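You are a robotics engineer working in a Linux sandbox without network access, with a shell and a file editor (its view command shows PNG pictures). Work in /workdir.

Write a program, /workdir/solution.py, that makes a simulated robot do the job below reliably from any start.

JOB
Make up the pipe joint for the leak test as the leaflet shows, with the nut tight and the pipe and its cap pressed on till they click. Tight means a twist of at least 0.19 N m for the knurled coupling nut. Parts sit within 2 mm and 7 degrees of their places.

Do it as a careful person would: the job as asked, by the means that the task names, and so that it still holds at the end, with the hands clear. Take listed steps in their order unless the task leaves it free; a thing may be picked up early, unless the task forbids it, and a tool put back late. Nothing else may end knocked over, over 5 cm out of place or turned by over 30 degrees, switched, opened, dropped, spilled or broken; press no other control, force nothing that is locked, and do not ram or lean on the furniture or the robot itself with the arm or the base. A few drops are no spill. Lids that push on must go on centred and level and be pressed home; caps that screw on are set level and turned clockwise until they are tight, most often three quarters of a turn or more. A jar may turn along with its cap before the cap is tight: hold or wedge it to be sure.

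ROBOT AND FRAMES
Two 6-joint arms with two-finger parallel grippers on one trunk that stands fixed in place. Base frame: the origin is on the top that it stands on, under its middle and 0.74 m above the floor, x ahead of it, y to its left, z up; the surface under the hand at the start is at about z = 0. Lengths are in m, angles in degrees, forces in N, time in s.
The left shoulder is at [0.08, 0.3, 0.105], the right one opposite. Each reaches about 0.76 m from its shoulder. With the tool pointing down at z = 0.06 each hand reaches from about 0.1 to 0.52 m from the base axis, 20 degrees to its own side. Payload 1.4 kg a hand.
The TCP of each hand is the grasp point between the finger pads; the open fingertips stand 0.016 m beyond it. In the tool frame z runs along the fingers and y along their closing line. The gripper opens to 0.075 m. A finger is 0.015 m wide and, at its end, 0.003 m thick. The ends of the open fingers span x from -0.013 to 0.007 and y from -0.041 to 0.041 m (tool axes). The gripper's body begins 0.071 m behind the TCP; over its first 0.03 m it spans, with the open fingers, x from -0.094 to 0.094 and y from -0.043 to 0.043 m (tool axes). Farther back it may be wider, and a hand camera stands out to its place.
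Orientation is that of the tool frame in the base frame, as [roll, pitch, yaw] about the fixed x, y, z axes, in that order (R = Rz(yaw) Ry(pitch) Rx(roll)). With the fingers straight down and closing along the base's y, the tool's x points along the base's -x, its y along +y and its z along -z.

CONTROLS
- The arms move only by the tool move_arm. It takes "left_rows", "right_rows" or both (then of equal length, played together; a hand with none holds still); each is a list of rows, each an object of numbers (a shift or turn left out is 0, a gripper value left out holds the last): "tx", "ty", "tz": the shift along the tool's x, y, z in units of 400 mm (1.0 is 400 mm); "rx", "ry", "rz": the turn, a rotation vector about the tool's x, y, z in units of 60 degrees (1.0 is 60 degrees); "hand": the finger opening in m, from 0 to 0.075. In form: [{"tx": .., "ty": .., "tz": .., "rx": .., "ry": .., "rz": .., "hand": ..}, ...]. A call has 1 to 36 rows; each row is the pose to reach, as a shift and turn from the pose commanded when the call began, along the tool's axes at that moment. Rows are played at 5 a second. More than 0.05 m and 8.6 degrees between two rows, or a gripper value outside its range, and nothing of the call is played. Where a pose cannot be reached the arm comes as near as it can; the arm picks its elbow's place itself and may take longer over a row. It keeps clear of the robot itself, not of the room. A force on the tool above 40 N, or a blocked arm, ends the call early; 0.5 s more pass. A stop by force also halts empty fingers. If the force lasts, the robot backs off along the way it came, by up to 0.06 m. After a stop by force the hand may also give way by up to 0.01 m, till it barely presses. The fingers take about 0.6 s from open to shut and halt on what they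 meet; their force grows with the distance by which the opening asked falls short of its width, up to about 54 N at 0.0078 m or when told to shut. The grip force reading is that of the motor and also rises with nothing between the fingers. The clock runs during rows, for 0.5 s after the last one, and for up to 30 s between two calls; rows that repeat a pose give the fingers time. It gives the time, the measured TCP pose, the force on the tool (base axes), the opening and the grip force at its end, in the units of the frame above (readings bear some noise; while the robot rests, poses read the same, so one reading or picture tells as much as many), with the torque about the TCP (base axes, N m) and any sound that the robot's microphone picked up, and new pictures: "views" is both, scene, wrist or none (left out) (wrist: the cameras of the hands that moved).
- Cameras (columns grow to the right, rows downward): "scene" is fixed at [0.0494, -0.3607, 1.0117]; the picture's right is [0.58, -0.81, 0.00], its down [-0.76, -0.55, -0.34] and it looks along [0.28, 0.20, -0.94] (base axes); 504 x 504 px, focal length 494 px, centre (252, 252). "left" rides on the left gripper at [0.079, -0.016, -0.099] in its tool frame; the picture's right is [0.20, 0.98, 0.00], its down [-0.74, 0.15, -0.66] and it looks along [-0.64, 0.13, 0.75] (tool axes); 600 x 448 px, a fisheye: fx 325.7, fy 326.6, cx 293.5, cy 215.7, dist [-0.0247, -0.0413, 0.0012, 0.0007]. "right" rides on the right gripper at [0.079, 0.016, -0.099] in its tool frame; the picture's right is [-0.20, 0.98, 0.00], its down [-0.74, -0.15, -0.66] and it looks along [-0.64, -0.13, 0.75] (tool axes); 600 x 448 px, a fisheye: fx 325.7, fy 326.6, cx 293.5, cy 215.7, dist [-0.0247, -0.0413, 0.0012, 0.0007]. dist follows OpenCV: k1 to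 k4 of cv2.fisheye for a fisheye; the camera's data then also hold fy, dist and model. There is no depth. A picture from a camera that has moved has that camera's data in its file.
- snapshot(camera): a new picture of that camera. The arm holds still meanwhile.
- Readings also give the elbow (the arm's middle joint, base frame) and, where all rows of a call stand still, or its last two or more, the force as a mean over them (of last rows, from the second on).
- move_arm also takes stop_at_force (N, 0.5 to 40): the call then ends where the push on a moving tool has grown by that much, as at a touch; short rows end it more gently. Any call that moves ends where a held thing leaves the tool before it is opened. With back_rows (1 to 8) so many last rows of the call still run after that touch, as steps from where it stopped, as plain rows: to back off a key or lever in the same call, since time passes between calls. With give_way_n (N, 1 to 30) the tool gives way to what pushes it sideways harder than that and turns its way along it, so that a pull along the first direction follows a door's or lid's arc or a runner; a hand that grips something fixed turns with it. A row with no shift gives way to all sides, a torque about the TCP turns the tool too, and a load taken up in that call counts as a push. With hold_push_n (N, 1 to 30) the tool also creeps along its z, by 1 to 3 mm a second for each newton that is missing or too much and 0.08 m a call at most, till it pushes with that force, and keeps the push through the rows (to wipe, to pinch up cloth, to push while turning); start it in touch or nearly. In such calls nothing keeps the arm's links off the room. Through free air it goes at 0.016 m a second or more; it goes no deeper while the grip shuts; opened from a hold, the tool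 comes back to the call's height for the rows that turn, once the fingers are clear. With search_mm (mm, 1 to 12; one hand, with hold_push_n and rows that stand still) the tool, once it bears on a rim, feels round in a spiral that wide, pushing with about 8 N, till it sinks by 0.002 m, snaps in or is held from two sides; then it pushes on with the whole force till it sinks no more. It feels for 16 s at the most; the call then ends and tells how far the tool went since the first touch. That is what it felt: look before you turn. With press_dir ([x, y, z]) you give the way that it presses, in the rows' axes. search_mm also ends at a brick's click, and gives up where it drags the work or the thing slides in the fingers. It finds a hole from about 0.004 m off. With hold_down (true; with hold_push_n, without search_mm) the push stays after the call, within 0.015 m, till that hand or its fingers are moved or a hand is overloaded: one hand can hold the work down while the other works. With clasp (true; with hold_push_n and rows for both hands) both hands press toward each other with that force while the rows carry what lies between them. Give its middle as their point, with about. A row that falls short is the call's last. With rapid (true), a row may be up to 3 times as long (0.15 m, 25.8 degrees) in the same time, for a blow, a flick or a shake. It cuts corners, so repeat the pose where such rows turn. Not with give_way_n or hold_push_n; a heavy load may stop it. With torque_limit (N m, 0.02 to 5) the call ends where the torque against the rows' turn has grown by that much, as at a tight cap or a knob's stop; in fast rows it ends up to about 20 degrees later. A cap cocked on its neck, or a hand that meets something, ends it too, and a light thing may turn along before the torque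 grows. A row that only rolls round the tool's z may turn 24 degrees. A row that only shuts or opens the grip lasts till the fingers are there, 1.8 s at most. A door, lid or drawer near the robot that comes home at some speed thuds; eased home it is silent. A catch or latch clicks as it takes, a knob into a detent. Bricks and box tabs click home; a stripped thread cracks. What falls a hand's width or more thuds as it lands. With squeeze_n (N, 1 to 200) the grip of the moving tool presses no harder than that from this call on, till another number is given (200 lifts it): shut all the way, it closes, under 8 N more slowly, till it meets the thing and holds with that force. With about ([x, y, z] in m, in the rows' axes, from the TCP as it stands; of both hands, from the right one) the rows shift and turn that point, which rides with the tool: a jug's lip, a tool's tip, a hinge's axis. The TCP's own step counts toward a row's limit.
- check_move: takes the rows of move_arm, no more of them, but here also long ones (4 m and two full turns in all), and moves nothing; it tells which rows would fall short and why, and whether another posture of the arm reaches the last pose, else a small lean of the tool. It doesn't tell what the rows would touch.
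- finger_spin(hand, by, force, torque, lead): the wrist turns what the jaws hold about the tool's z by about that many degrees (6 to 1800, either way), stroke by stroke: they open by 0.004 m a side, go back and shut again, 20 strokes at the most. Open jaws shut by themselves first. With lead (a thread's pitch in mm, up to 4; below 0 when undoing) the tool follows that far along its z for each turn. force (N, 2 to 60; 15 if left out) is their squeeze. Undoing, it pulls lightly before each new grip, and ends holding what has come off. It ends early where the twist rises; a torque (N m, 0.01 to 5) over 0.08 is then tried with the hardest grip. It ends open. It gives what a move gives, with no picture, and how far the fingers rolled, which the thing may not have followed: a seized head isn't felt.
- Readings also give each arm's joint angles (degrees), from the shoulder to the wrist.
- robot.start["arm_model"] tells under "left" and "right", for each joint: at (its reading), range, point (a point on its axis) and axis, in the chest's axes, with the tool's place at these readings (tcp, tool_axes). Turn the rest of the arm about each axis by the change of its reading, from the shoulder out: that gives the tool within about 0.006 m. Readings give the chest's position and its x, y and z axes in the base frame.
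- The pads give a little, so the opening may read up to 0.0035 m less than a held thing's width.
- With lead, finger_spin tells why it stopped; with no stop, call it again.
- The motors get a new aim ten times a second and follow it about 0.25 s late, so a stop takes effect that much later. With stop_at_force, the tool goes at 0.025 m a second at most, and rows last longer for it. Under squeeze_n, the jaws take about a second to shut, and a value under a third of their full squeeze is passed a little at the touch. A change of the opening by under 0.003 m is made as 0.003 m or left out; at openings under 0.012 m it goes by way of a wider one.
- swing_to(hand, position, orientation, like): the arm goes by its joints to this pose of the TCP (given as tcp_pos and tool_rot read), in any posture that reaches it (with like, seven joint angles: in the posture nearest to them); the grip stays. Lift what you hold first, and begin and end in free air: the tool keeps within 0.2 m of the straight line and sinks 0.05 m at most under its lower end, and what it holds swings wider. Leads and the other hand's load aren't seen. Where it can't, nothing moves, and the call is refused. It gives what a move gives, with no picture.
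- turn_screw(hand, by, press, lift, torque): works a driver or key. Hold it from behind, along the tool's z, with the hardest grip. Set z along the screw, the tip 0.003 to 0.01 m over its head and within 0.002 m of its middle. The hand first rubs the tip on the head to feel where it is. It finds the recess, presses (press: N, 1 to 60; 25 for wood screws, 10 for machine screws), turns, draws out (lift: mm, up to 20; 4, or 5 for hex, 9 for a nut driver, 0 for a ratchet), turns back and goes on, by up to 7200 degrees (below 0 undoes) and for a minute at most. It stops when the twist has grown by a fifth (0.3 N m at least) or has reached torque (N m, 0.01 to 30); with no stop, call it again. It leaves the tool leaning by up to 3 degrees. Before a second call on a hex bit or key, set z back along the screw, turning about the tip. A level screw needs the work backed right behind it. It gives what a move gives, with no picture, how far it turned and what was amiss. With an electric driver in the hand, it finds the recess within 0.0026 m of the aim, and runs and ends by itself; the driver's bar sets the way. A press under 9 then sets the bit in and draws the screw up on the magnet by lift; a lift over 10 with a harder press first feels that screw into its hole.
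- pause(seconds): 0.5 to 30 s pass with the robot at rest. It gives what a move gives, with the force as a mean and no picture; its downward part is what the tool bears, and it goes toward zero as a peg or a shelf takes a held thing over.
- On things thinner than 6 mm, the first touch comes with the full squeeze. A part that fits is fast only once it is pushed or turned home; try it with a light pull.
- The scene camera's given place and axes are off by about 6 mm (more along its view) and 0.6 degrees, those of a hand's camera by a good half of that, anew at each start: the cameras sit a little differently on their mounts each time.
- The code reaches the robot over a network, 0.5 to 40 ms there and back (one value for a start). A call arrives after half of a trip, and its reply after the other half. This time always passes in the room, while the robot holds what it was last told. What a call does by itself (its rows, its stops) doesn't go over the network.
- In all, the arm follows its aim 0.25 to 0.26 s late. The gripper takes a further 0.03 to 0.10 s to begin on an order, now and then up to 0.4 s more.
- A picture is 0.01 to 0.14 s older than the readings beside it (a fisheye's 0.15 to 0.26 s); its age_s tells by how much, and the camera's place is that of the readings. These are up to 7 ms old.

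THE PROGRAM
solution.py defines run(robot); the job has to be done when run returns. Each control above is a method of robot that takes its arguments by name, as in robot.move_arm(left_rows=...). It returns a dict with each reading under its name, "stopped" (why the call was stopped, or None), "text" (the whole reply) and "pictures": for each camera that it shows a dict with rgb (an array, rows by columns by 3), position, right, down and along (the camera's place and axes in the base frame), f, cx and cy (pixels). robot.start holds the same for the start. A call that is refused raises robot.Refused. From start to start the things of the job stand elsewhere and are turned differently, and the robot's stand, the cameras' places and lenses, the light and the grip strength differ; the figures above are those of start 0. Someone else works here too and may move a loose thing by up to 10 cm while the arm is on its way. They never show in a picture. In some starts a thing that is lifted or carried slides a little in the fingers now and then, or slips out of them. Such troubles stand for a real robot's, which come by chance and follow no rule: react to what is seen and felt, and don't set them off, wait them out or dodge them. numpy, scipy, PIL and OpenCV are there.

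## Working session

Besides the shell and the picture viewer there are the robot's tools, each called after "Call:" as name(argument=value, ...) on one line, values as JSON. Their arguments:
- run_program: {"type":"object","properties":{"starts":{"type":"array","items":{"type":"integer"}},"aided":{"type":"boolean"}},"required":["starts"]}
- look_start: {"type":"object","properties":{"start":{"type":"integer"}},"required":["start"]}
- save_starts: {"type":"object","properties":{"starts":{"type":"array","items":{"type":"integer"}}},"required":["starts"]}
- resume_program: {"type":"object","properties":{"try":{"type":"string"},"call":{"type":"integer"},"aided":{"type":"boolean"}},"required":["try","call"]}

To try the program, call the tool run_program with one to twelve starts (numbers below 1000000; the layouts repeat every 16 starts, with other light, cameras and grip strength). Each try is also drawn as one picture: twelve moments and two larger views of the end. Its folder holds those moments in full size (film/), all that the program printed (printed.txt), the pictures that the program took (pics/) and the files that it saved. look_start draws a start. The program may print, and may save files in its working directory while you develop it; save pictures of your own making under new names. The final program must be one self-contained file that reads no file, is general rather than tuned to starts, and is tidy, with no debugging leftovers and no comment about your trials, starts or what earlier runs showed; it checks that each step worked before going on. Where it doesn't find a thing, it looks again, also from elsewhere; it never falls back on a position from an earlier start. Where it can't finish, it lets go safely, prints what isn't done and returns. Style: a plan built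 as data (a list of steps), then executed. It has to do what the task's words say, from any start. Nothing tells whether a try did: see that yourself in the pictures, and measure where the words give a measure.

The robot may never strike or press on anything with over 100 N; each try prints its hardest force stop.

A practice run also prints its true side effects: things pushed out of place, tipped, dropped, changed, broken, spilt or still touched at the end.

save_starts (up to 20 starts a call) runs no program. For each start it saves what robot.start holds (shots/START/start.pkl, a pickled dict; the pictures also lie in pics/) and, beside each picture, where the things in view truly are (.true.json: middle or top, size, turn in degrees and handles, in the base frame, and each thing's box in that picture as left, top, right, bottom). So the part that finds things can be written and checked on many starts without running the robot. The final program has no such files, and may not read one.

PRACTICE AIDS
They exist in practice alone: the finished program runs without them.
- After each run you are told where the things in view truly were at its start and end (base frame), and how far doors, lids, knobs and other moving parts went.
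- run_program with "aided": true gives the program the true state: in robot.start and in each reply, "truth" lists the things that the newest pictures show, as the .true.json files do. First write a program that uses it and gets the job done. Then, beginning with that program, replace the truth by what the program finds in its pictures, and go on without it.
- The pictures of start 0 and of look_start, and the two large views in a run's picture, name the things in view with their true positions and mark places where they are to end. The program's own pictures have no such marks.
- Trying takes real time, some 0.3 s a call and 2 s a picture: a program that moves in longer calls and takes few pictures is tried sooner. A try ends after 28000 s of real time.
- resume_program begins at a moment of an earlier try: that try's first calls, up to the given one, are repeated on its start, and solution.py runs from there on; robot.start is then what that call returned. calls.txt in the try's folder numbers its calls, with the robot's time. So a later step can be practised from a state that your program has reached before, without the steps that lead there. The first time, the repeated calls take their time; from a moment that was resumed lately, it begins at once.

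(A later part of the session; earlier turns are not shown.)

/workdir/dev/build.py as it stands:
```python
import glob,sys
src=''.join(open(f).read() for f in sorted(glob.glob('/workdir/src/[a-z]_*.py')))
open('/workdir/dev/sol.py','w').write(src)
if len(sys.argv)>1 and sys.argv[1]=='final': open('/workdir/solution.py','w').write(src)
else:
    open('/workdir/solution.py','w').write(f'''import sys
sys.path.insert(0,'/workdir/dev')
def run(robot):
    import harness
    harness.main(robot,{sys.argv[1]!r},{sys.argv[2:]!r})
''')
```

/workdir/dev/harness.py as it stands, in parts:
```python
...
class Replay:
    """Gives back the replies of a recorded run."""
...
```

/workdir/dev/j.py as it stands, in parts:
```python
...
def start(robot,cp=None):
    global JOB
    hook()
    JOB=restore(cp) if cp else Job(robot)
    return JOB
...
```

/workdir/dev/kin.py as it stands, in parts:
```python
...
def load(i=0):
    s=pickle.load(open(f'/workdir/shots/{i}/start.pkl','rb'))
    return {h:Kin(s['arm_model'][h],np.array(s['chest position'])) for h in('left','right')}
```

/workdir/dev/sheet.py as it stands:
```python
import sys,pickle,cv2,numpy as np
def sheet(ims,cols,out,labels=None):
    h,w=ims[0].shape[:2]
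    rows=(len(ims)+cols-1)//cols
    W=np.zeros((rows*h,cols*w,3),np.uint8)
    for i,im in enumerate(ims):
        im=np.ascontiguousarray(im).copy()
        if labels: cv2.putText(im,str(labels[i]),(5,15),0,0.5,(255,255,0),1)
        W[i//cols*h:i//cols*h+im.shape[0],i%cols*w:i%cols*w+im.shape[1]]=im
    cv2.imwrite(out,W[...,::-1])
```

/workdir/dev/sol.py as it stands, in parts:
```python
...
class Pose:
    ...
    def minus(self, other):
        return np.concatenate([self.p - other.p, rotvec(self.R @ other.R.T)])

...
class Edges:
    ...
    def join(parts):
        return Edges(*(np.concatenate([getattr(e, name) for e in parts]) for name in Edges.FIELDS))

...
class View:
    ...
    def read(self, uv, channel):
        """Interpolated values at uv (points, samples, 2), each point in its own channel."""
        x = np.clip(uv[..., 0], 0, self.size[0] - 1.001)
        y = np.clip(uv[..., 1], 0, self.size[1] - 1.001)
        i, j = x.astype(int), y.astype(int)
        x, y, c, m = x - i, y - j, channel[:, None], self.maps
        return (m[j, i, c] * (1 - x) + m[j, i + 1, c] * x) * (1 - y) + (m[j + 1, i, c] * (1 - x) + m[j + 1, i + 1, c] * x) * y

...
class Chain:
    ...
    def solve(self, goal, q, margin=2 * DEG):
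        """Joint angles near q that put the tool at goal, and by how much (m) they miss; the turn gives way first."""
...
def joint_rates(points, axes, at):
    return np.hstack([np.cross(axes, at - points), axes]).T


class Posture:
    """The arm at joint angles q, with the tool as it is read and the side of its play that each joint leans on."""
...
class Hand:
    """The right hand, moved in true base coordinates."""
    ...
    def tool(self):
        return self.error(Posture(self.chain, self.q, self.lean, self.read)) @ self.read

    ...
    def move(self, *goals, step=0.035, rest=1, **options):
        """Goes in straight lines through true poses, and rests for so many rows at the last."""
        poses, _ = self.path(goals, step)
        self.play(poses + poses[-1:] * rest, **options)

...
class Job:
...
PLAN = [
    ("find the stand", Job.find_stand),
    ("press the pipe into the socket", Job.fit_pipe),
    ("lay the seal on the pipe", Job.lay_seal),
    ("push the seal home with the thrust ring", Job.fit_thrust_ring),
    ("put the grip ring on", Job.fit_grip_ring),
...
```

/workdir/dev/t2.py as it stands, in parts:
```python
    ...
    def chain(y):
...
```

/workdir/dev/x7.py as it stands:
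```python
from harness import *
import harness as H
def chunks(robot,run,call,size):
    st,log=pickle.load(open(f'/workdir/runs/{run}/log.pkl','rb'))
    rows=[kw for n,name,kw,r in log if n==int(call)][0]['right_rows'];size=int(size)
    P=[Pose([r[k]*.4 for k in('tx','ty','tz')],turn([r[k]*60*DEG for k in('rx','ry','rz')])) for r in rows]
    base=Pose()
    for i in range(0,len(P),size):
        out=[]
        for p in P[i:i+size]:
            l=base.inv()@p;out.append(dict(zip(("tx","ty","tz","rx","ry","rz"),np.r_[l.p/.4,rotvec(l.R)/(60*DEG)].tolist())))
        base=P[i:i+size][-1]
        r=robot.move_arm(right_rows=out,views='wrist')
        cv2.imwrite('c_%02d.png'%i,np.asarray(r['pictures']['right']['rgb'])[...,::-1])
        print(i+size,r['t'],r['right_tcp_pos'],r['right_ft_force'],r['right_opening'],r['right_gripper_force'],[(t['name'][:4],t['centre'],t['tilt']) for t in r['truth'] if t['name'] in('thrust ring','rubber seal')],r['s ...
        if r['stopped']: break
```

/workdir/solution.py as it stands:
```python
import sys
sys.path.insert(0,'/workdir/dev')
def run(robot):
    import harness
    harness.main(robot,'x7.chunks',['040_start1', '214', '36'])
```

Call:
resume_program(try="040_start1", call=213, aided=true)

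```text
start 1: the program ran to its end; ended at 310 s after 1 calls; force stops 0; side effects: cf thrust is still touched; picture: runs/043_start1/film.png
truly, at the start (base frame, m): fitting stand middle [0.38, -0.2, 0.043], turned -90.0 degrees; rubber seal middle [0.35, 0.04, 0.023], turned -90.0 degrees; thrust ring middle [0.35, 0.12, 0.022], turned -90.0 degrees; grip ring middle [0.44, 0.04, 0.023], turned -90.0 degrees; pipe liner middle [0.407, 0.112, 0.022], turned -146.0 degrees; marked pipe middle [0.424, -0.535, 0.068], turned -95.0 degrees; knurled coupling nut middle [0.342, -0.452, 0.029], turned -95.0 degrees; push-on cap middle [0.345, -0.526, 0.031], turned 75.0 degrees; coupling board middle [0.378, -0.491, 0.014], turned -95.0 degrees; ring board middle [0.395, 0.08, 0.012], turned -90.0 degrees
truly, at the end (base frame, m): fitting stand middle [0.38, -0.2, 0.043], turned -90.0 degrees; rubber seal middle [0.367, -0.2, 0.149], turned -124.0 degrees; thrust ring middle [0.367, -0.2, 0.157], turned -98.0 degrees; grip ring middle [0.44, 0.04, 0.023], turned -90.0 degrees; pipe liner middle [0.407, 0.112, 0.022], turned -146.0 degrees; marked pipe middle [0.367, -0.2, 0.1], turned -42.0 degrees; knurled coupling nut middle [0.342, -0.452, 0.029], turned -95.0 degrees; push-on cap middle [0.345, -0.526, 0.031], turned 75.0 degrees; ring board middle [0.395, 0.08, 0.012], turned -90.0 degrees; pipe joint leaflet middle [0.614, -0.18, 0.133], turned -89.0 degrees; coupling board middle [0.378, -0.491, 0.014], turned -95.0 degrees
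36 310.1 [0.3614, -0.1967, 0.1738] [0.9, 1.7, 14.5] 0.0325 54.2 [('rubb', [0.367, -0.2, 0.149], 1), ('thru', [0.367, -0.2, 0.157], 1)] None
```

```bash
cd /workdir/dev; cat > sl.py <<'E'
"""jumps of the true foot height against the believed one while held; tries per pick; pecks"""
import sys,re,glob
for f in sorted(glob.glob('/workdir/runs/%03d_*/log.txt'%int(sys.argv[1]))):
    out=[];prev=None;n=0;cnt={}
    for l in open(f):
        m=re.match(r'#(\d+)',l)
        if m: n=int(m.group(1))
        m=re.search(r'HELD (.*) loc \[(.*?)\] tilt (\S+) foot \[(.*?)\] T\(\S+ \S+ z(\S+) t(\d+)',l)
        if m:
            loc=[float(x) for x in m.group(2).split()];d=float(m.group(5))-float(m.group(4).split()[2])
            cur=(m.group(1),d,loc[2],int(m.group(6)))
            if prev and prev[0]==cur[0] and (abs(cur[1]-prev[1])>2.4 or abs(cur[2]-prev[2])>1.2) or (not prev or prev[0]!=cur[0]) and abs(d+0.7)>2.2:
                out.append('%s@%d d%.1f z%.1f t%d'%(cur[0][:4],n,d,cur[2],cur[3]))
            prev=cur
        if 'straddle' in l and 'False' in l: out.append('miss '+l.split()[2][:4]+'@%d'%n)
        if l.startswith('#') and 'hand 0.0310' in l: cnt['seal']=cnt.get('seal',0)+1
        if 'TROUBLE' in l: out.append(l.strip())
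    print(f.split('/')[-2],cnt,' | '.join(out)[:600])
E
python sl.py 40
```

```text
040_start1 {'seal': 1} miss thru@142 | miss thru@155 | thru@216 d-903.6 z13.6 t90 | TROUBLE the thrust ring slipped out
040_start10 {'seal': 1} grip@197 d-3.8 z11.1 t4 | miss line@391
040_start11 {'seal': 1} thru@178 d1.6 z13.9 t1 | grip@274 d-3.6 z10.0 t3
040_start12 {'seal': 1} 
040_start13 {'seal': 1} seal@101 d-4.5 z6.8 t0 | seal@104 d-47.5 z11.8 t85 | TROUBLE the seal slipped out
040_start14 {'seal': 1} grip@216 d-3.3 z10.9 t4
040_start15 {'seal': 1} seal@106 d1.5 z7.4 t1 | miss grip@213 | line@465 d3.4 z9.3 t1 | line@469 d-1.1 z9.3 t0
040_start18 {'seal': 1} seal@93 d-4.5 z6.1 t0 | seal@96 d0.0 z10.9 t1
040_start6 {'seal': 1} seal@102 d1.6 z6.8 t0 | grip@201 d-4.1 z11.0 t4
040_start7 {'seal': 2} seal@102 d-11.2 z6.8 t5 | seal@129 d-0.7 z7.9 t1 | grip@252 d-3.1 z8.8 t1
040_start8 {'seal': 3} seal@106 d-16.3 z7.0 t0 | seal@141 d-13.6 z7.3 t0 | seal@172 d-0.1 z9.2 t1 | miss thru@213 | miss thru@237 | miss thru@261 | miss thru@285 | miss thru@297 | miss thru@321 | miss thru@345 | miss thru@369 | TROUBLE the thrust ring could not be picked up
040_start9 {'seal': 1} 
```

```bash
cd /workdir/dev; python l2.py 40_9 | sed -n '/> straddle seal/,/> pick seal/p' | cut -c1-170; cat >> x7.py <<'E'
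def squeeze(robot):
    def show(r,tag):
        cv2.imwrite(f'c_{tag}.png',np.asarray(r['pictures']['right']['rgb'])[...,::-1])
        print(tag,r['right_tcp_pos'],r['right_opening'],r['right_gripper_force'],[(t['centre'],t['tilt'],t['size']) for t in r['truth'] if t['name']=='rubber seal'],r['stopped'])
    o=robot.start['right_opening']
    show(robot.move_arm(right_rows=[{}],views='wrist'),'0')
    for k,d in enumerate((0.0032,0.0064,0.0096,0.0032)):
        show(robot.move_arm(right_rows=[{'hand':o-d}]*3,views='wrist'),str(k+1))
E
cd ..; python dev/build.py x7.squeeze
```

```text
  > straddle seal 0 15 -> True
#87 4 h31.0 z37.1 F-1,1,1 o32.7/11
#88 2 h37.5 z37.1 F0,-0,-0 o37.5/0
#89 3 h33.0 z37.1 F-0,-0,1 o33.2/2
#90 2 h37.5 z37.1 F0,-1,0 o37.0/0
#91 3 h33.2 z37.1 F1,0,-1 o33.2/0
#92 12 z54.6 F0,-0,-2 o33.2/0 @94 | sea.65/112 seal loc [.3 .0 5.1] tilt 1.8 foot [ 65.6 231.2 38.3] T(350 39 z38 t1 y-90)
  > pick seal -> None
```

Call:
resume_program(try="040_start9", call=94, aided=true)

```text
start 9: the program ran to its end; ended at 133 s after 5 calls; force stops 0; side effects: none; picture: runs/044_start9/film.png
truly, at the start (base frame, m): fitting stand middle [0.38, -0.2, 0.043], turned -90.0 degrees; rubber seal middle [0.35, 0.04, 0.023], turned -90.0 degrees; thrust ring middle [0.35, 0.12, 0.022], turned -90.0 degrees; grip ring middle [0.44, 0.04, 0.023], turned -90.0 degrees; pipe liner middle [0.44, 0.12, 0.022], turned -90.0 degrees; marked pipe middle [0.444, -0.514, 0.068], turned -88.0 degrees; knurled coupling nut middle [0.433, -0.436, 0.029], turned 16.0 degrees; push-on cap middle [0.388, -0.532, 0.031], turned 94.0 degrees; coupling board middle [0.393, -0.476, 0.014], turned -88.0 degrees; ring board middle [0.395, 0.08,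 0.012], turned -90.0 degrees
truly, at the end (base frame, m): fitting stand middle [0.38, -0.2, 0.043], turned -90.0 degrees; rubber seal middle [0.35, 0.04, 0.023], turned -87.0 degrees; thrust ring middle [0.35, 0.12, 0.022], turned -90.0 degrees; grip ring middle [0.44, 0.04, 0.023], turned -90.0 degrees; pipe liner middle [0.44, 0.12, 0.022], turned -90.0 degrees; marked pipe middle [0.367, -0.2, 0.1], turned -38.0 degrees; knurled coupling nut middle [0.433, -0.436, 0.029], turned 16.0 degrees; push-on cap middle [0.388, -0.532, 0.031], turned 94.0 degrees; ring board middle [0.395, 0.08, 0.012], turned -90.0 degrees; pipe joint leaflet middle [0.621, -0.234, 0.133], turned -93.0 degrees
0 [0.3473, 0.0561, 0.055] 0.0332 1.1 [([0.35, 0.039, 0.04], 1, [0.034, 0.034, 0.005])] None
1 [0.3472, 0.0567, 0.0557] 0.0294 0.4 [([0.35, 0.04, 0.03], 0, [0.034, 0.034, 0.005])] None
2 [0.3474, 0.0564, 0.0576] 0.0262 0.0 [([0.35, 0.04, 0.023], 0, [0.034, 0.034, 0.005])] None
3 [0.3477, 0.0568, 0.0573] 0.0232 0.0 [([0.35, 0.04, 0.023], 0, [0.034, 0.034, 0.005])] None
4 [0.3475, 0.0564, 0.0579] 0.0302 0.1 [([0.35, 0.04, 0.023], 0, [0.034, 0.034, 0.005])] None
```

```bash
cd /workdir/dev; python - <<'E'
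import cv2
from sheet import sheet
d='/workdir/runs/044_start9/'
sheet([cv2.resize(cv2.imread(d+f'c_{k}.png')[110:350,180:420,::-1],None,fx=2,fy=2,interpolation=cv2.INTER_CUBIC) for k in range(3)],3,'/workdir/pics/o.png')
E
```

```text
(no output)
```

View /workdir/pics/o.png

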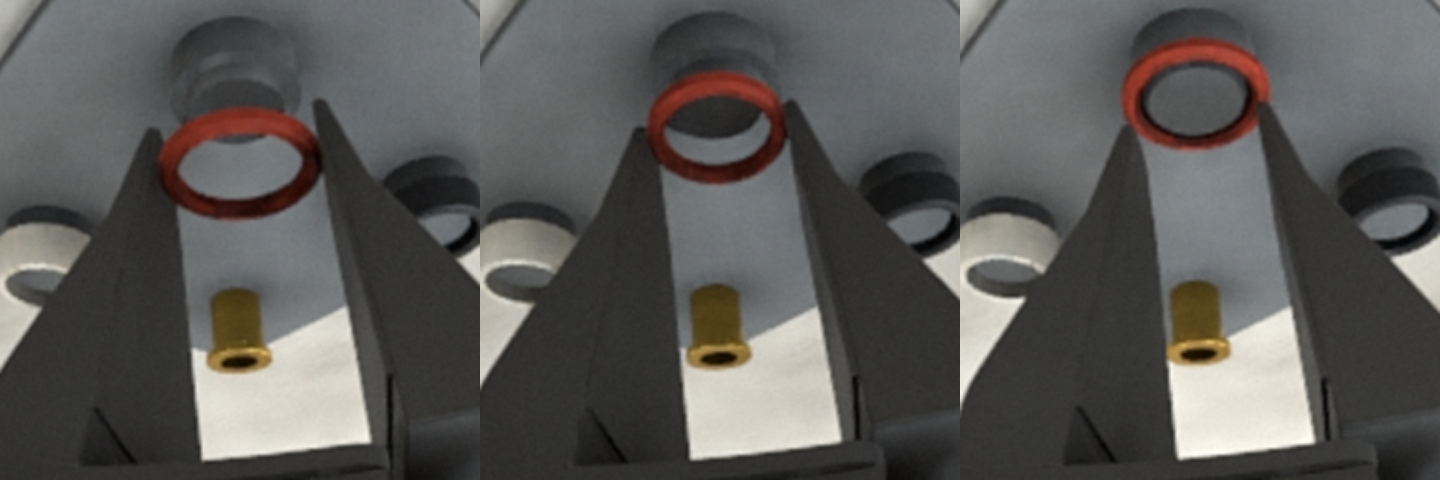

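```bash
cd /workdir/dev; for s in 12 14; do python l2.py 40_$s | sed -n '/> straddle seal/,/> pick seal/p' | cut -c1-170; done; python - <<'E'
s=open('x7.py').read()
s=s.replace("for k,d in enumerate((0.0032,0.0064,0.0096,0.0032)):","for k,d in enumerate((0.0031,0.0031,0.0062)):")
s=s.replace("robot.move_arm(right_rows=[{'hand':o-d}]*3,views='wrist')","robot.move_arm(right_rows=[{'hand':o-d}]*3,views='wrist',squeeze_n=3)")
open('x7.py','w').write(s)
E
```

```text
  > straddle seal 0 15 -> True
#87 4 h31.0 z30.3 F0,0,-0 o32.7/14
#88 2 h37.5 z30.3 F-0,-0,0 o37.6/0
#89 3 h33.0 z30.3 F-1,-1,-0 o33.0/3
#90 2 h37.5 z30.3 F0,-0,-1 o37.0/0
#91 3 h33.2 z30.3 F-1,-1,-1 o33.3/1
#92 12 z48.4 F0,0,-0 o33.3/0 @94 | sea.66/109 seal loc [-.2 .3 5.3] tilt 1.4 foot [ 72.1 229.8 37.8] T(302 40 z38 t0 y-87)
  > pick seal -> None
  > straddle seal 0 15 -> True
#93 4 h31.0 z31.6 F-1,0,0 o32.8/10
#94 2 h37.5 z31.6 F-1,-0,0 o37.4/0
#95 3 h33.1 z31.6 F2,1,-0 o33.5/0
#96 2 h37.5 z31.6 F-0,-0,0 o37.4/0
#97 3 h32.9 z31.6 F-0,0,-1 o33.1/2
#98 12 z48.3 F0,0,-2 o32.8/1 @100 | sea.73/129 seal loc [ 1.3 -.0 7.7] tilt .8 foot [ 6.1 232.6 35.3] T(350 39 z35 t0 y-90)
  > pick seal -> None
```

Call:
resume_program(try="040_start12", call=94, aided=true)

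```text
start 12: the program ran to its end; ended at 130 s after 4 calls; force stops 0; side effects: none; picture: runs/045_start12/film.png
truly, at the start (base frame, m): fitting stand middle [0.33, -0.2, 0.043], turned -90.0 degrees; rubber seal middle [0.3, 0.04, 0.023], turned -90.0 degrees; thrust ring middle [0.3, 0.12, 0.022], turned -90.0 degrees; grip ring middle [0.39, 0.04, 0.023], turned -90.0 degrees; pipe liner middle [0.39, 0.12, 0.022], turned -90.0 degrees; marked pipe middle [0.382, -0.51, 0.068], turned -92.0 degrees; knurled coupling nut middle [0.308, -0.523, 0.029], turned -128.0 degrees; push-on cap middle [0.385, -0.43, 0.031], turned -92.0 degrees; coupling board middle [0.334, -0.468, 0.014], turned -92.0 degrees; ring board middle [0.345, 0.08, 0.012], turned -90.0 degrees
truly, at the end (base frame, m): fitting stand middle [0.33, -0.2, 0.043], turned -90.0 degrees; rubber seal middle [0.301, 0.04, 0.023], turned -87.0 degrees; thrust ring middle [0.3, 0.12, 0.022], turned -90.0 degrees; grip ring middle [0.39, 0.04, 0.023], turned -90.0 degrees; pipe liner middle [0.39, 0.12, 0.022], turned -90.0 degrees; marked pipe middle [0.317, -0.2, 0.1], turned -37.0 degrees; knurled coupling nut middle [0.308, -0.522, 0.029], turned -128.0 degrees; push-on cap middle [0.385, -0.43, 0.031], turned -92.0 degrees; ring board middle [0.345, 0.08, 0.012], turned -90.0 degrees; pipe joint leaflet middle [0.571, -0.25, 0.133], turned -86.0 degrees
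0 [0.2961, 0.0435, 0.0485] 0.0333 0.9 [([0.302, 0.04, 0.04], 0, [0.034, 0.034, 0.005])] None
1 [0.2961, 0.0436, 0.0485] 0.0294 0.0 [([0.301, 0.04, 0.023], 0, [0.034, 0.034, 0.005])] None
2 [0.2961, 0.0436, 0.0486] 0.0294 0.0 [([0.301, 0.04, 0.023], 0, [0.034, 0.034, 0.005])] None
3 [0.2961, 0.0436, 0.0486] 0.0254 0.1 [([0.301, 0.04, 0.023], 0, [0.034, 0.034, 0.005])] None
```

```bash
cd /workdir/dev; cp sol.py sol40.py; cat > r3.py <<'E'
"""replay and record the joint lag at free eases"""
from harness import *
run=sys.argv[1]
rep=Replay(run);job=Job(rep);out=[]
ease=Hand.ease;move=Hand.move
def rec(h,kind):
    qc,_=h.chain.solve(h.command,h.q,-1);qr,_=h.chain.solve(h.read,h.q,-1)
    P=Posture(h.chain,h.q,h.lean)
    out.append((kind,rep.i,h.q,qr-qc,np.diag(P.bends[:,6:12]),joint_rates(P.points,P.axes,P.tool.p),h.read.minus(h.command),job.held))
def ease2(h,*a,**k):
    ease(h,*a,**k)
    if k.get('free',True): rec(h,'ease')
def move2(h,*a,**k):
    move(h,*a,**k);rec(h,'move')
Hand.ease=ease2;Hand.move=move2
try:
    for t,f in PLAN: f(job)
except Exception as e: print(run,repr(e)[:80])
pickle.dump(out,open(f'lag_{run}.pkl','wb'))
E
nproc; time (for s in 1 6 7 8 9 10 11 12 13 14 15 18; do echo 040_start$s; done | OMP_NUM_THREADS=1 xargs -P 4 -n1 python r3.py)
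```

```text
2
040_start1 Trouble('the thrust ring slipped out')
040_start8 Trouble('the thrust ring could not be picked up')
040_start13 Trouble('the seal slipped out')
real	3m1.196s
user	5m56.089s
sys	0m2.066s
```

```bash
cd /workdir/dev; cat > lagfit.py <<'E'
import pickle,glob,numpy as np
np.set_printoptions(precision=2,suppress=True,linewidth=220)
DEG=np.pi/180
for f in sorted(glob.glob('lag_040*.pkl')):
    o=[x for x in pickle.load(open(f,'rb')) if x[0]=='ease' and np.abs(x[3]).max()<2*DEG]
    dq=np.array([x[3] for x in o])/DEG;g=np.array([x[4] for x in o]);c=np.array([x[6][:3] for x in o])*1e3;far=np.array([x[2][1]>35*DEG for x in o])
    print(f[7:-4],len(o),'mean',dq.mean(0),'sd',dq.std(0),'far',dq[far].mean(0)[1:4],'near',dq[~far].mean(0)[1:4],'z far %.1f±%.1f near %.1f±%.1f'%(c[far,2].mean(),c[far,2].std(),c[~far,2].mean(),c[~far,2].std()))
print(g[far].mean(0),g[~far].mean(0))
E
python lagfit.py
```

```text
_start1 29 mean [-0.03  0.06  0.06 -0.05 -0.01 -0.03] sd [0.05 0.13 0.27 0.21 0.08 0.11] far [ 0.07  0.06 -0.06] near [ 0.05  0.06 -0.04] z far -0.9±1.3 near -0.6±0.7
_start10 50 mean [-0.01 -0.08  0.25 -0.05 -0.    0.03] sd [0.07 0.12 0.2  0.18 0.1  0.11] far [-0.11  0.31 -0.09] near [-0.06  0.22 -0.03] z far -0.7±1.4 near -0.8±0.9
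_start11 65 mean [-0.01 -0.04 -0.09  0.19 -0.   -0.14] sd [0.08 0.17 0.3  0.23 0.08 0.12] far [-0.17  0.17  0.08] near [ 0.01 -0.19  0.23] z far 0.5±1.3 near 0.7±0.9
_start12 39 mean [ 0.08  0.07 -0.11  0.07  0.1   0.08] sd [0.12 0.14 0.26 0.17 0.13 0.14] far [ 0.19 -0.44  0.27] near [ 0.04 -0.    0.01] z far 0.4±1.6 near -0.1±0.6
_start13 8 mean [-0.02 -0.    0.14 -0.03  0.02  0.  ] sd [0.07 0.17 0.42 0.25 0.11 0.12] far [ 0.07 -0.08  0.11] near [-0.05  0.27 -0.12] z far -0.2±0.5 near -0.9±1.0
_start14 46 mean [ 0.    0.05  0.17 -0.06 -0.07  0.01] sd [0.06 0.12 0.21 0.16 0.11 0.1 ] far [ 0.03  0.08 -0.03] near [ 0.07  0.21 -0.08] z far -0.6±1.1 near -1.4±1.0
_start15 57 mean [-0.01  0.08  0.09 -0.04 -0.09  0.03] sd [0.09 0.15 0.26 0.22 0.1  0.11] far [ 0.02  0.05 -0.03] near [ 0.11  0.11 -0.04] z far -0.4±1.4 near -1.2±0.9
_start18 45 mean [ 0.02 -0.02  0.07 -0.03  0.03 -0.07] sd [0.07 0.15 0.2  0.15 0.1  0.1 ] far [-0.07  0.11 -0.07] near [-0.    0.05 -0.01] z far 0.0±1.1 near -0.2±0.7
_start6 55 mean [-0.08  0.07  0.2  -0.14 -0.14 -0.07] sd [0.11 0.17 0.27 0.2  0.14 0.16] far [ 0.    0.15 -0.08] near [ 0.09  0.22 -0.15] z far -0.7±0.9 near -1.4±1.0
_start7 55 mean [ 0.02 -0.05  0.25 -0.06  0.07  0.07] sd [0.1  0.18 0.28 0.2  0.1  0.13] far [ 0.07  0.25 -0.14] near [-0.08  0.24 -0.04] z far -1.7±0.9 near -0.7±0.9
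_start8 51 mean [ 0.02  0.23  0.4  -0.37 -0.04  0.04] sd [0.09 0.25 0.39 0.4  0.11 0.11] far [ 0.41  0.61 -0.63] near [-0.    0.15 -0.04] z far -6.0±0.8 near -0.6±2.2
_start9 55 mean [ 0.14 -0.04  0.06  0.11  0.17  0.14] sd [0.14 0.16 0.21 0.19 0.12 0.14] far [ 0.05 -0.04  0.12] near [-0.07  0.09  0.11] z far -0.4±1.0 near -0.1±0.8
[ 0.   11.51  5.76  0.94  0.01  0.  ] [ 0.    6.9   5.44  0.73 -0.    0.  ]
```

```bash
cd /workdir/dev; python l2.py 40_10 378 410 | cut -c1-170; python l2.py 40_15 200 252 | cut -c1-170; python l2.py 40_15 440 480 | cut -c1-170
```

```text
    look liner:0.99/89
#379 11 h38.4 z82.1 F5,6,1 o38.0/0 @382 | lin1.00/99
#383 14 z58.9 F-1,-0,-1 o38.0/0 @385 | lin1.00/110
#386 9 z61.7 F0,0,0 o38.0/0 @388 | lin1.00/109
#389 9 z62.3 F-1,-1,0 o38.0/0 @391 | lin1.00/109
  > straddle liner 0 30 -> False
#392 4 h38.4 z62.3 F-0,-1,0 o38.0/0
#393 5 z93.6 F0,-0,1 o38.0/0
#394 4 h75.0 z89.9 F-0,-0,-0 o75.0/0
#395 12 z206.0 F1,2,1 o75.0/0 @397 | sta.53/6 pip.83/29 nut1.00/64
  > find ring board -> True
  > find liner -> True
#398 5 z189.3 F-0,-1,-1 o75.0/0 @400 | sta.80/15 lin1.00/41
  > choose_grip liner -> (-30, 35)
#401 11 z101.4 F0,-3,-1 o75.0/0 @403 | lin1.00/92
#404 11 h38.4 z82.3 F-0,-2,0 o38.0/0 @406 | lin1.00/103
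#407 14 z58.0 F-0,-0,0 o38.0/0 @409 | lin.93/105
#410 9 z58.1 F0,0,1 o38.0/0
#200 3 z107.2 F-1,-1,-1 o27.8/0
#201 4 h50.0 z107.2 F-0,-1,-1 o49.6/0
  > tamp 0.09610924818242664 0.08695 0.0275 24 -> 0.08792374602789267
    sealT(367 -200 z70 t2 y-120) thrust ringT(367 -200 z75 t2 y-127)
== checkpoint 3 call 201
===== 4 put the grip ring on
  > choose_grip grip ring -> (0, 25)
#202 17 z79.9 F-3,-2,-2 o49.6/0 @204 | lin1.00/74 gri1.00/134
#205 11 h48.4 z60.5 F2,0,0 o49.6/0 @207 | lin1.00/49 gri1.00/145
#208 16 z30.9 F-2,-2,-1 o49.6/0 @210 | lin1.00/17 gri.68/110
#211 9 z28.5 F-1,-0,-0 o49.6/0 @213 | lin1.00/13 gri.64/104
  > straddle grip ring 0 25 -> False
#214 4 h48.4 z28.5 F1,-0,1 o49.6/0
#215 4 z53.3 F-0,-1,-1 o49.6/0
#216 4 h75.0 z54.3 F-0,-0,-2 o74.6/0
#217 12 z194.4 F0,-1,-1 o74.6/0 @219 | sta.57/62 pip.84/56
  > find ring board -> True
  > find grip ring -> True
  > find liner -> True
#220 5 z176.9 F-1,-2,-1 o74.6/0 @222 | sta.83/19 gri1.00/49 lin1.00/25
  > choose_grip grip ring -> (30, 25)
#223 11 z81.1 F-3,-1,-1 o74.6/0 @225 | gri1.00/136 lin1.00/80
#226 11 h48.4 z59.9 F-3,-3,-0 o48.6/0 @229 | gri1.00/144 lin.89/49
#230 16 z26.7 F-1,-2,-0 o48.6/0 @232 | gri.84/136 lin.94/44
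#233 9 z28.6 F0,0,-0 o48.6/0 @235 | gri.81/132 lin.92/44
  > straddle grip ring 30 25 -> True
#236 4 h0.0 z28.7 F-1,-1,-0 o33.0/57
#237 17 z55.1 F-2,-1,-0 o33.0/57 @239 | gri.60/97 grip ring loc [ 2.4 -.2 11.0] tilt 1.6 foot [144.5 206.6 42.2] T(440 41 z42 t0 y-90)
  > pick grip ring -> None
#240 15 z181.4 F1,2,1 o33.0/57 @242 | pip.78/84 gri.49/81 grip ring loc [ 2.4 -.3 1.9] tilt .5 foot [ -1. 3.7 171.8] T(365 -197 z170 t2 y-144)
#243 13 z171.5 F0,0,-0 o33.0/57 @245 | pip.81/69 gri.49/81 grip ring loc [ 2.4 -.3 1.9] tilt .3 foot [ .0 -1.5 161.8] T(367 -201 z160 t2 y-144)
#246 9 z172.8 F-1,-0,-1 o33.0/57 @248 | pip.85/73 gri.49/81 grip ring loc [ 2.4 -.3 1.9] tilt .1 foot [ -.2 -.2 163.0] T(367 -200 z161 t3 y-144)
#249 15 z164.1 F-3,-0,-2 o33.0/57 @252 | pip.83/83 gri.49/81 grip ring loc [ 2.4 -.3 1.9] tilt .2 foot [ -.0 -.5 154.1] T(367 -200 z152 t2 y-145)
  > thread 0.16 -> None
    look pipe:0.71/60 liner:0.83/101 HELD liner loc [-1.6   0.07  9.25] tilt 0.2 foot [ -0.77  -0.78 161.33] T(366 -201 z160 t2 y144)
#441 9 z190.7 F-1,-0,-2 o23.0/57 @443 | pip.69/57 lin.83/101 liner loc [-1.6 .0 9.2] tilt .2 foot [ -.3 -.1 161.5] T(366 -201 z160 t2 y144)
#444 15 z188.1 F-1,-1,0 o23.0/57 @446 | pip.74/64 lin.83/101 liner loc [-1.6 .0 9.2] tilt 1.4 foot [ 1.5 .8 159.5] T(367 -199 z159 t0 y144)
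#447 36 z180.8 F-1,-1,8 o23.0/57
#448 18 z177.4 F1,-0,12 o23.0/56 @450 | pip.66/56 lin.83/101 liner loc [-1.6 .0 9.2] tilt .2 foot [ 1.0 -. 151.0] T(367 -200 z150 t1 y144)
  > thread 0.16 14 -> None
#451 12 z176.1 F-2,-0,10 o23.0/57 @453 | pip.71/55 lin.83/101 liner loc [-1.6 .0 9.2] tilt 1.2 foot [ 1.8 .2 149.2] T(368 -200 z149 t0 y144)
#454 14 z171.8 F-0,-1,14 o23.0/57 @456 | pip.70/46 lin.83/101 liner loc [-1.6 .0 9.2] tilt .8 foot [ 1.4 -.0 146.4 ] T(368 -200 z145 t0 y144)
#457 10 z170.9 F0,-1,14 o23.0/57 @459 | pip.71/47 lin.83/101 liner loc [-1.6 .0 9.2] tilt .9 foot [ 1.6 -.2 146.2] T(368 -200 z145 t0 y143)
#460 15 z167.9 F-1,-1,16 o23.0/58 @462 | pip.71/46 lin.83/101 liner loc [-1.6 .0 9.2] tilt .9 foot [ 1.8 -.0 145.2] T(368 -200 z145 t0 y144)
#463 15 z165.2 F-0,1,20 o23.0/57 @465 | pip.72/41 lin.83/101 liner loc [-1.5 .0 9.2] tilt .8 foot [ .2 .2 141.5] T(368 -200 z145 t1 y143)
#466 36 z173.1 F-5,-1,-1 o23.0/57
#467 6 z173.2 F-2,0,3 o23.0/58 @469 | pip.68/43 lin.83/101 liner loc [-1.5 .0 9.2] tilt 1.1 foot [ 1.6 .1 145.0] T(368 -200 z144 t0 y142)
  > slide 0.14400000000000002 10 -> 0.1415813785495274
#470 4 h36.4 z168.9 F-1,-1,2 o36.2/0
#471 17 z190.7 F1,1,1 o36.2/0 @473 | sta.63/28 pip.37/37 nut.93/114 cap.89/71 TIPS [ .9 -.1 175.5]lineT(367 -200 z144 t0 y142)
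#474 9 z188.1 F-0,-2,-0 o36.2/0 @476 | sta.66/30 pip.36/37 nut.87/109 cap.94/74 TIPS [ .2 1.5 173. ]lineT(367 -200 z144 t0 y142)
#477 9 z189.1 F-1,0,-0 o36.2/0 @479 | sta.66/29 pip.38/38 nut.88/108 cap.94/75 TIPS [ .5 -.1 173.9]lineT(367 -200 z144 t0 y142)
#480 4 h17.0 z189.1 F0,1,0 o17.0/0
```

```bash
cd /workdir/dev; python - <<'E'
import cv2
from sheet import sheet
L=[('15',207),('15',213),('15',239),('15',248),('10',197),('10',203),('8',207),('1',189)]
import glob
ims=[]
for s,n in L:
    fs=sorted(glob.glob(f'/workdir/runs/040_start{s}/ov_*.jpg'),key=lambda f:abs(int(f[-7:-4])-n))
    ims.append(cv2.resize(cv2.imread(fs[0])[150:400,330:580,::-1],None,fx=1.5,fy=1.5,interpolation=cv2.INTER_CUBIC))
sheet(ims,4,'/workdir/pics/o.png',[str(l) for l in L])
E
```

```text
(no output)
```

View /workdir/pics/o.png

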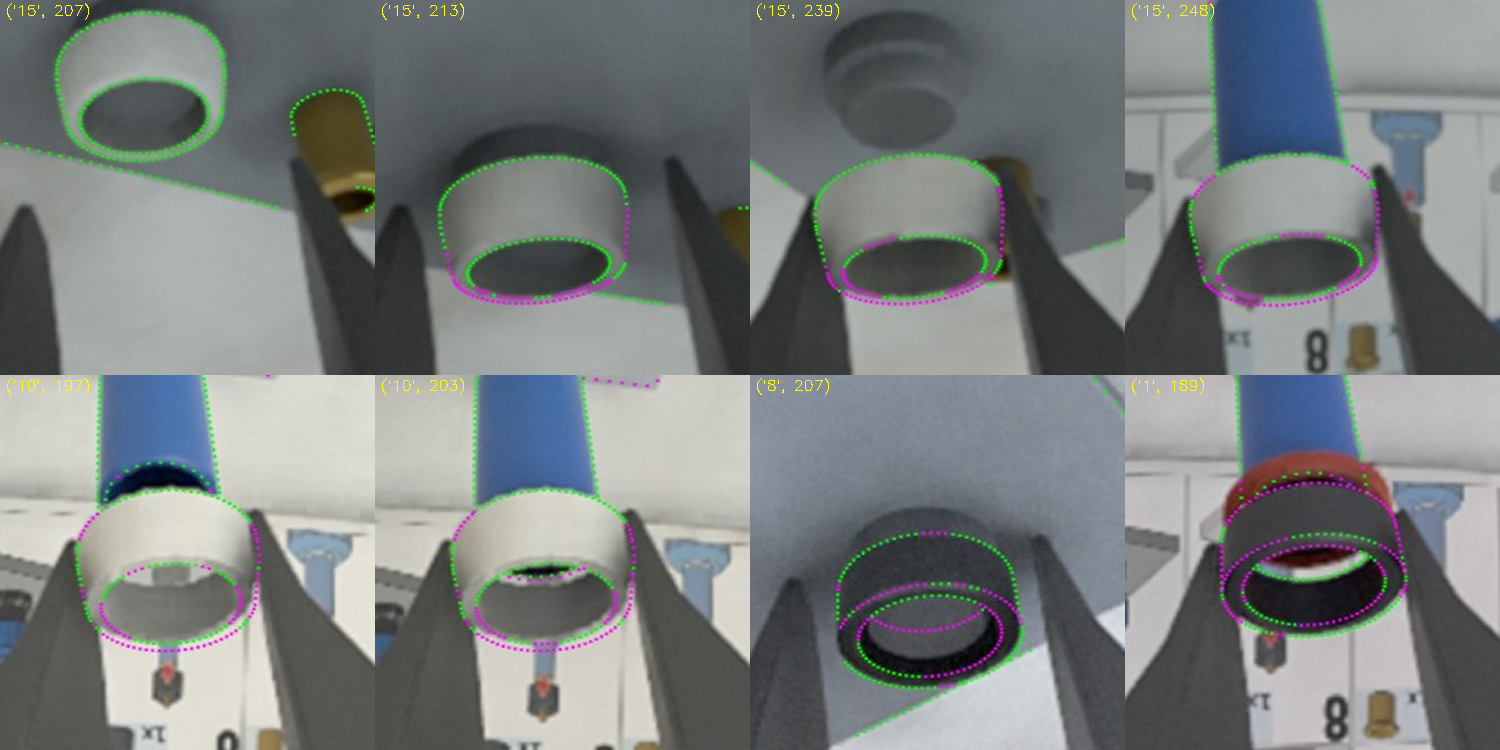

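```bash
cd /workdir/dev; for k in pipe seal "thrust ring" "grip ring" nut liner cap; do echo -n "$k: "; for s in 6 7 9 10 11 12 14 15 18; do grep -A4 "> pick $k" ../runs/040_start$s/log.txt | grep -m1 look | grep -oE "(stand|pipe):[0-9./]+" | head -1 | tr '\n' ' ' | sed 's/pipe:0//;s/stand:0/S/'; done; echo; done; for k in pipe "grip ring" nut liner cap; do echo -n "$k: "; grep -h "rise_of $k" ../runs/040_start*/log.txt | awk '{printf "%.1f ",$NF*1000}'; echo; done; grep -h "seal_on_rim" ../runs/040*/log.txt | sed 's/.*\[//;s/\].* t/ t/;s/ y.*//' | tr -s ' ' | tr '\n' ';'; echo; for s in 6 9 12; do TZ_=1 python l2.py 40_$s | sed -n '/===== 6/,/===== 7/p' | tail -16 | cut -c1-60 | tr '\n' ';'; echo; done
```

```text
pipe: S.79/108 S.88/120 S.78/106 S.84/112 S.81/107 S.77/102 S.81/112 S.63/87 S.87/115 
seal: .88/108 .95/113 .92/113 .94/116 .88/109 .92/113 .91/115 .86/103 .97/119 
thrust ring: .83/92 .93/93 .91/91 .93/96 .96/104 .84/83 .91/90 .89/114 .94/119 
grip ring: .78/82 .81/86 .82/85 .81/96 .81/84 .78/84 .81/94 
nut: .90/36 .93/38 .88/34 .90/38 .80/33 .86/38 .91/39 .87/34 
liner: .73/65 .66/55 .75/75 .78/75 .82/83 .64/55 .74/70 .77/81 .74/73 
cap: .39/19 .43/22 .43/22 .45/22 .43/22 .43/21 .43/22 .42/22 .43/21 
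pipe: -0.1 0.6 0.1 0.4 0.2 -0.0 0.4 -0.0 -0.3 -0.4 0.1 0.1 
grip ring: 1.8 1.0 0.8 0.7 -0.0 0.1 -0.4 -0.2 1.4 
nut: 9.8 0.5 9.7 0.7 9.8 0.7 9.3 0.1 10.1 0.9 9.9 0.7 9.6 0.6 9.3 0.5 9.5 0.5 
liner: 0.9 1.1 1.4 0.8 1.2 1.1 1.2 0.8 0.9 
cap: -0.1 -0.0 0.6 -0.2 -0.0 -0.2 -0.1 0.0 0.0 
-0.2 0.63 t1;-0.28 0.44 t1;-0.19 -0.35 t1; 0.66 -0.39 t1;1.07 0.18 t4; 0.36 -0.14 t4;-0.1 -0.84 t2;-0.46 -0.64 t2;0.24 0.25 t2;0.69 0.41 t2;-1.16 0.25 t0;-0.82 0.31 t0;-0.65 0.27 t1;-0.75 0.27 t1;-1.51 -0.71 t1;-1.17 -0.35 t1;0.73 0.29 t1;-0.73 -0.07 t1;0.94 0.97 t3;0.78 0.36 t3; 1.03 -0.2 t3; 1.38 -0.32 t3;
#377 4 z106.6 F-1,-2,1 o52.8/53;#378 4 z106.3 F-2,0,1 o52.8/53;#379 4 z105.9 F0,0,3 Tz0.27 o52.8/52;#380 2 z105.6 F2,1,4 Tz0.34 o52.8/53;#381 2 z105.6 F1,1,2 Tz0.38 o52.8/53;#382 2 z105.4 F4,1,5 Tz0.37 o52.8/53;#383 2 z105.1 F4,3,6 Tz0.82 o52.8/52;#384 2 z105.5 F-4,0,-1 o52.8/53;#385 4 h75.0 z105.5 F-2,0,-1 o74.8/0;#386 8 z106.3 F-1,-1,-1 o74.8/0;#387 7 z176.5 F-3,-0,-3 o74.8/0;#388 5 z192.5 F0,1,1 o74.8/0 @390 | sta.36/54 pip.56/66 cap.;  > rise_of nut -> 0.0006463828639426683;    grip ringT(317 -200 z87 t0 y-114) nutT(317 -200 z67 t0 y;== checkpoint 6 call 390;===== 7 push the liner in;
#405 4 z102.5 F-4,-2,0 o52.7/58;#406 4 z101.7 F-4,-0,0 o52.7/58;#407 4 z101.2 F-3,-1,2 o52.7/58;#408 4 z101.0 F-1,2,0 o52.7/58;#409 4 z100.8 F-1,2,0 Tz0.29 o52.7/58;#410 2 z100.9 F0,0,1 Tz0.34 o52.7/58;#411 2 z100.8 F2,1,1 Tz0.45 o52.7/58;#412 2 z101.0 F-2,2,-1 o52.7/58;#413 4 h75.0 z102.2 F-1,0,-1 o74.8/0;#414 7 z107.3 F1,0,0 o74.8/0;#415 7 z183.8 F-1,0,-1 o74.8/0;#416 5 z203.3 F1,1,1 o74.8/0 @418 | sta.32/46 pip.54/64 lin.;  > rise_of nut -> 0.000460919021265771;    grip ringT(368 -200 z87 t0 y-121) nutT(367 -200 z67 t0 y;== checkpoint 6 call 418;===== 7 push the liner in;
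#390 4 z103.3 F1,-1,2 o52.5/50;#391 4 z103.6 F2,0,2 o52.5/50;#392 4 z103.7 F2,0,4 o52.5/51;#393 4 z104.0 F4,-1,3 Tz0.33 o52.5/50;#394 2 z103.9 F2,-2,2 Tz0.36 o52.5/50;#395 2 z104.0 F2,-1,4 Tz0.39 o52.5/51;#396 2 z104.0 F3,0,4 Tz0.71 o52.5/50;#397 2 z104.2 F-3,-1,1 o52.5/50;#398 4 h75.0 z104.0 F-2,-0,-0 o74.9/0;#399 7 z104.2 F-0,-0,-0 o74.9/0;#400 7 z179.6 F-0,0,-0 o74.9/0;#401 5 z198.6 F1,-0,1 o74.9/0 @403 | sta.33/48 pip.54/65 cap;  > rise_of nut -> 0.0006501669813264027;    grip ringT(317 -200 z87 t1 y-121) nutT(317 -200 z67 t0 y;== checkpoint 6 call 403;===== 7 push the liner in;
```

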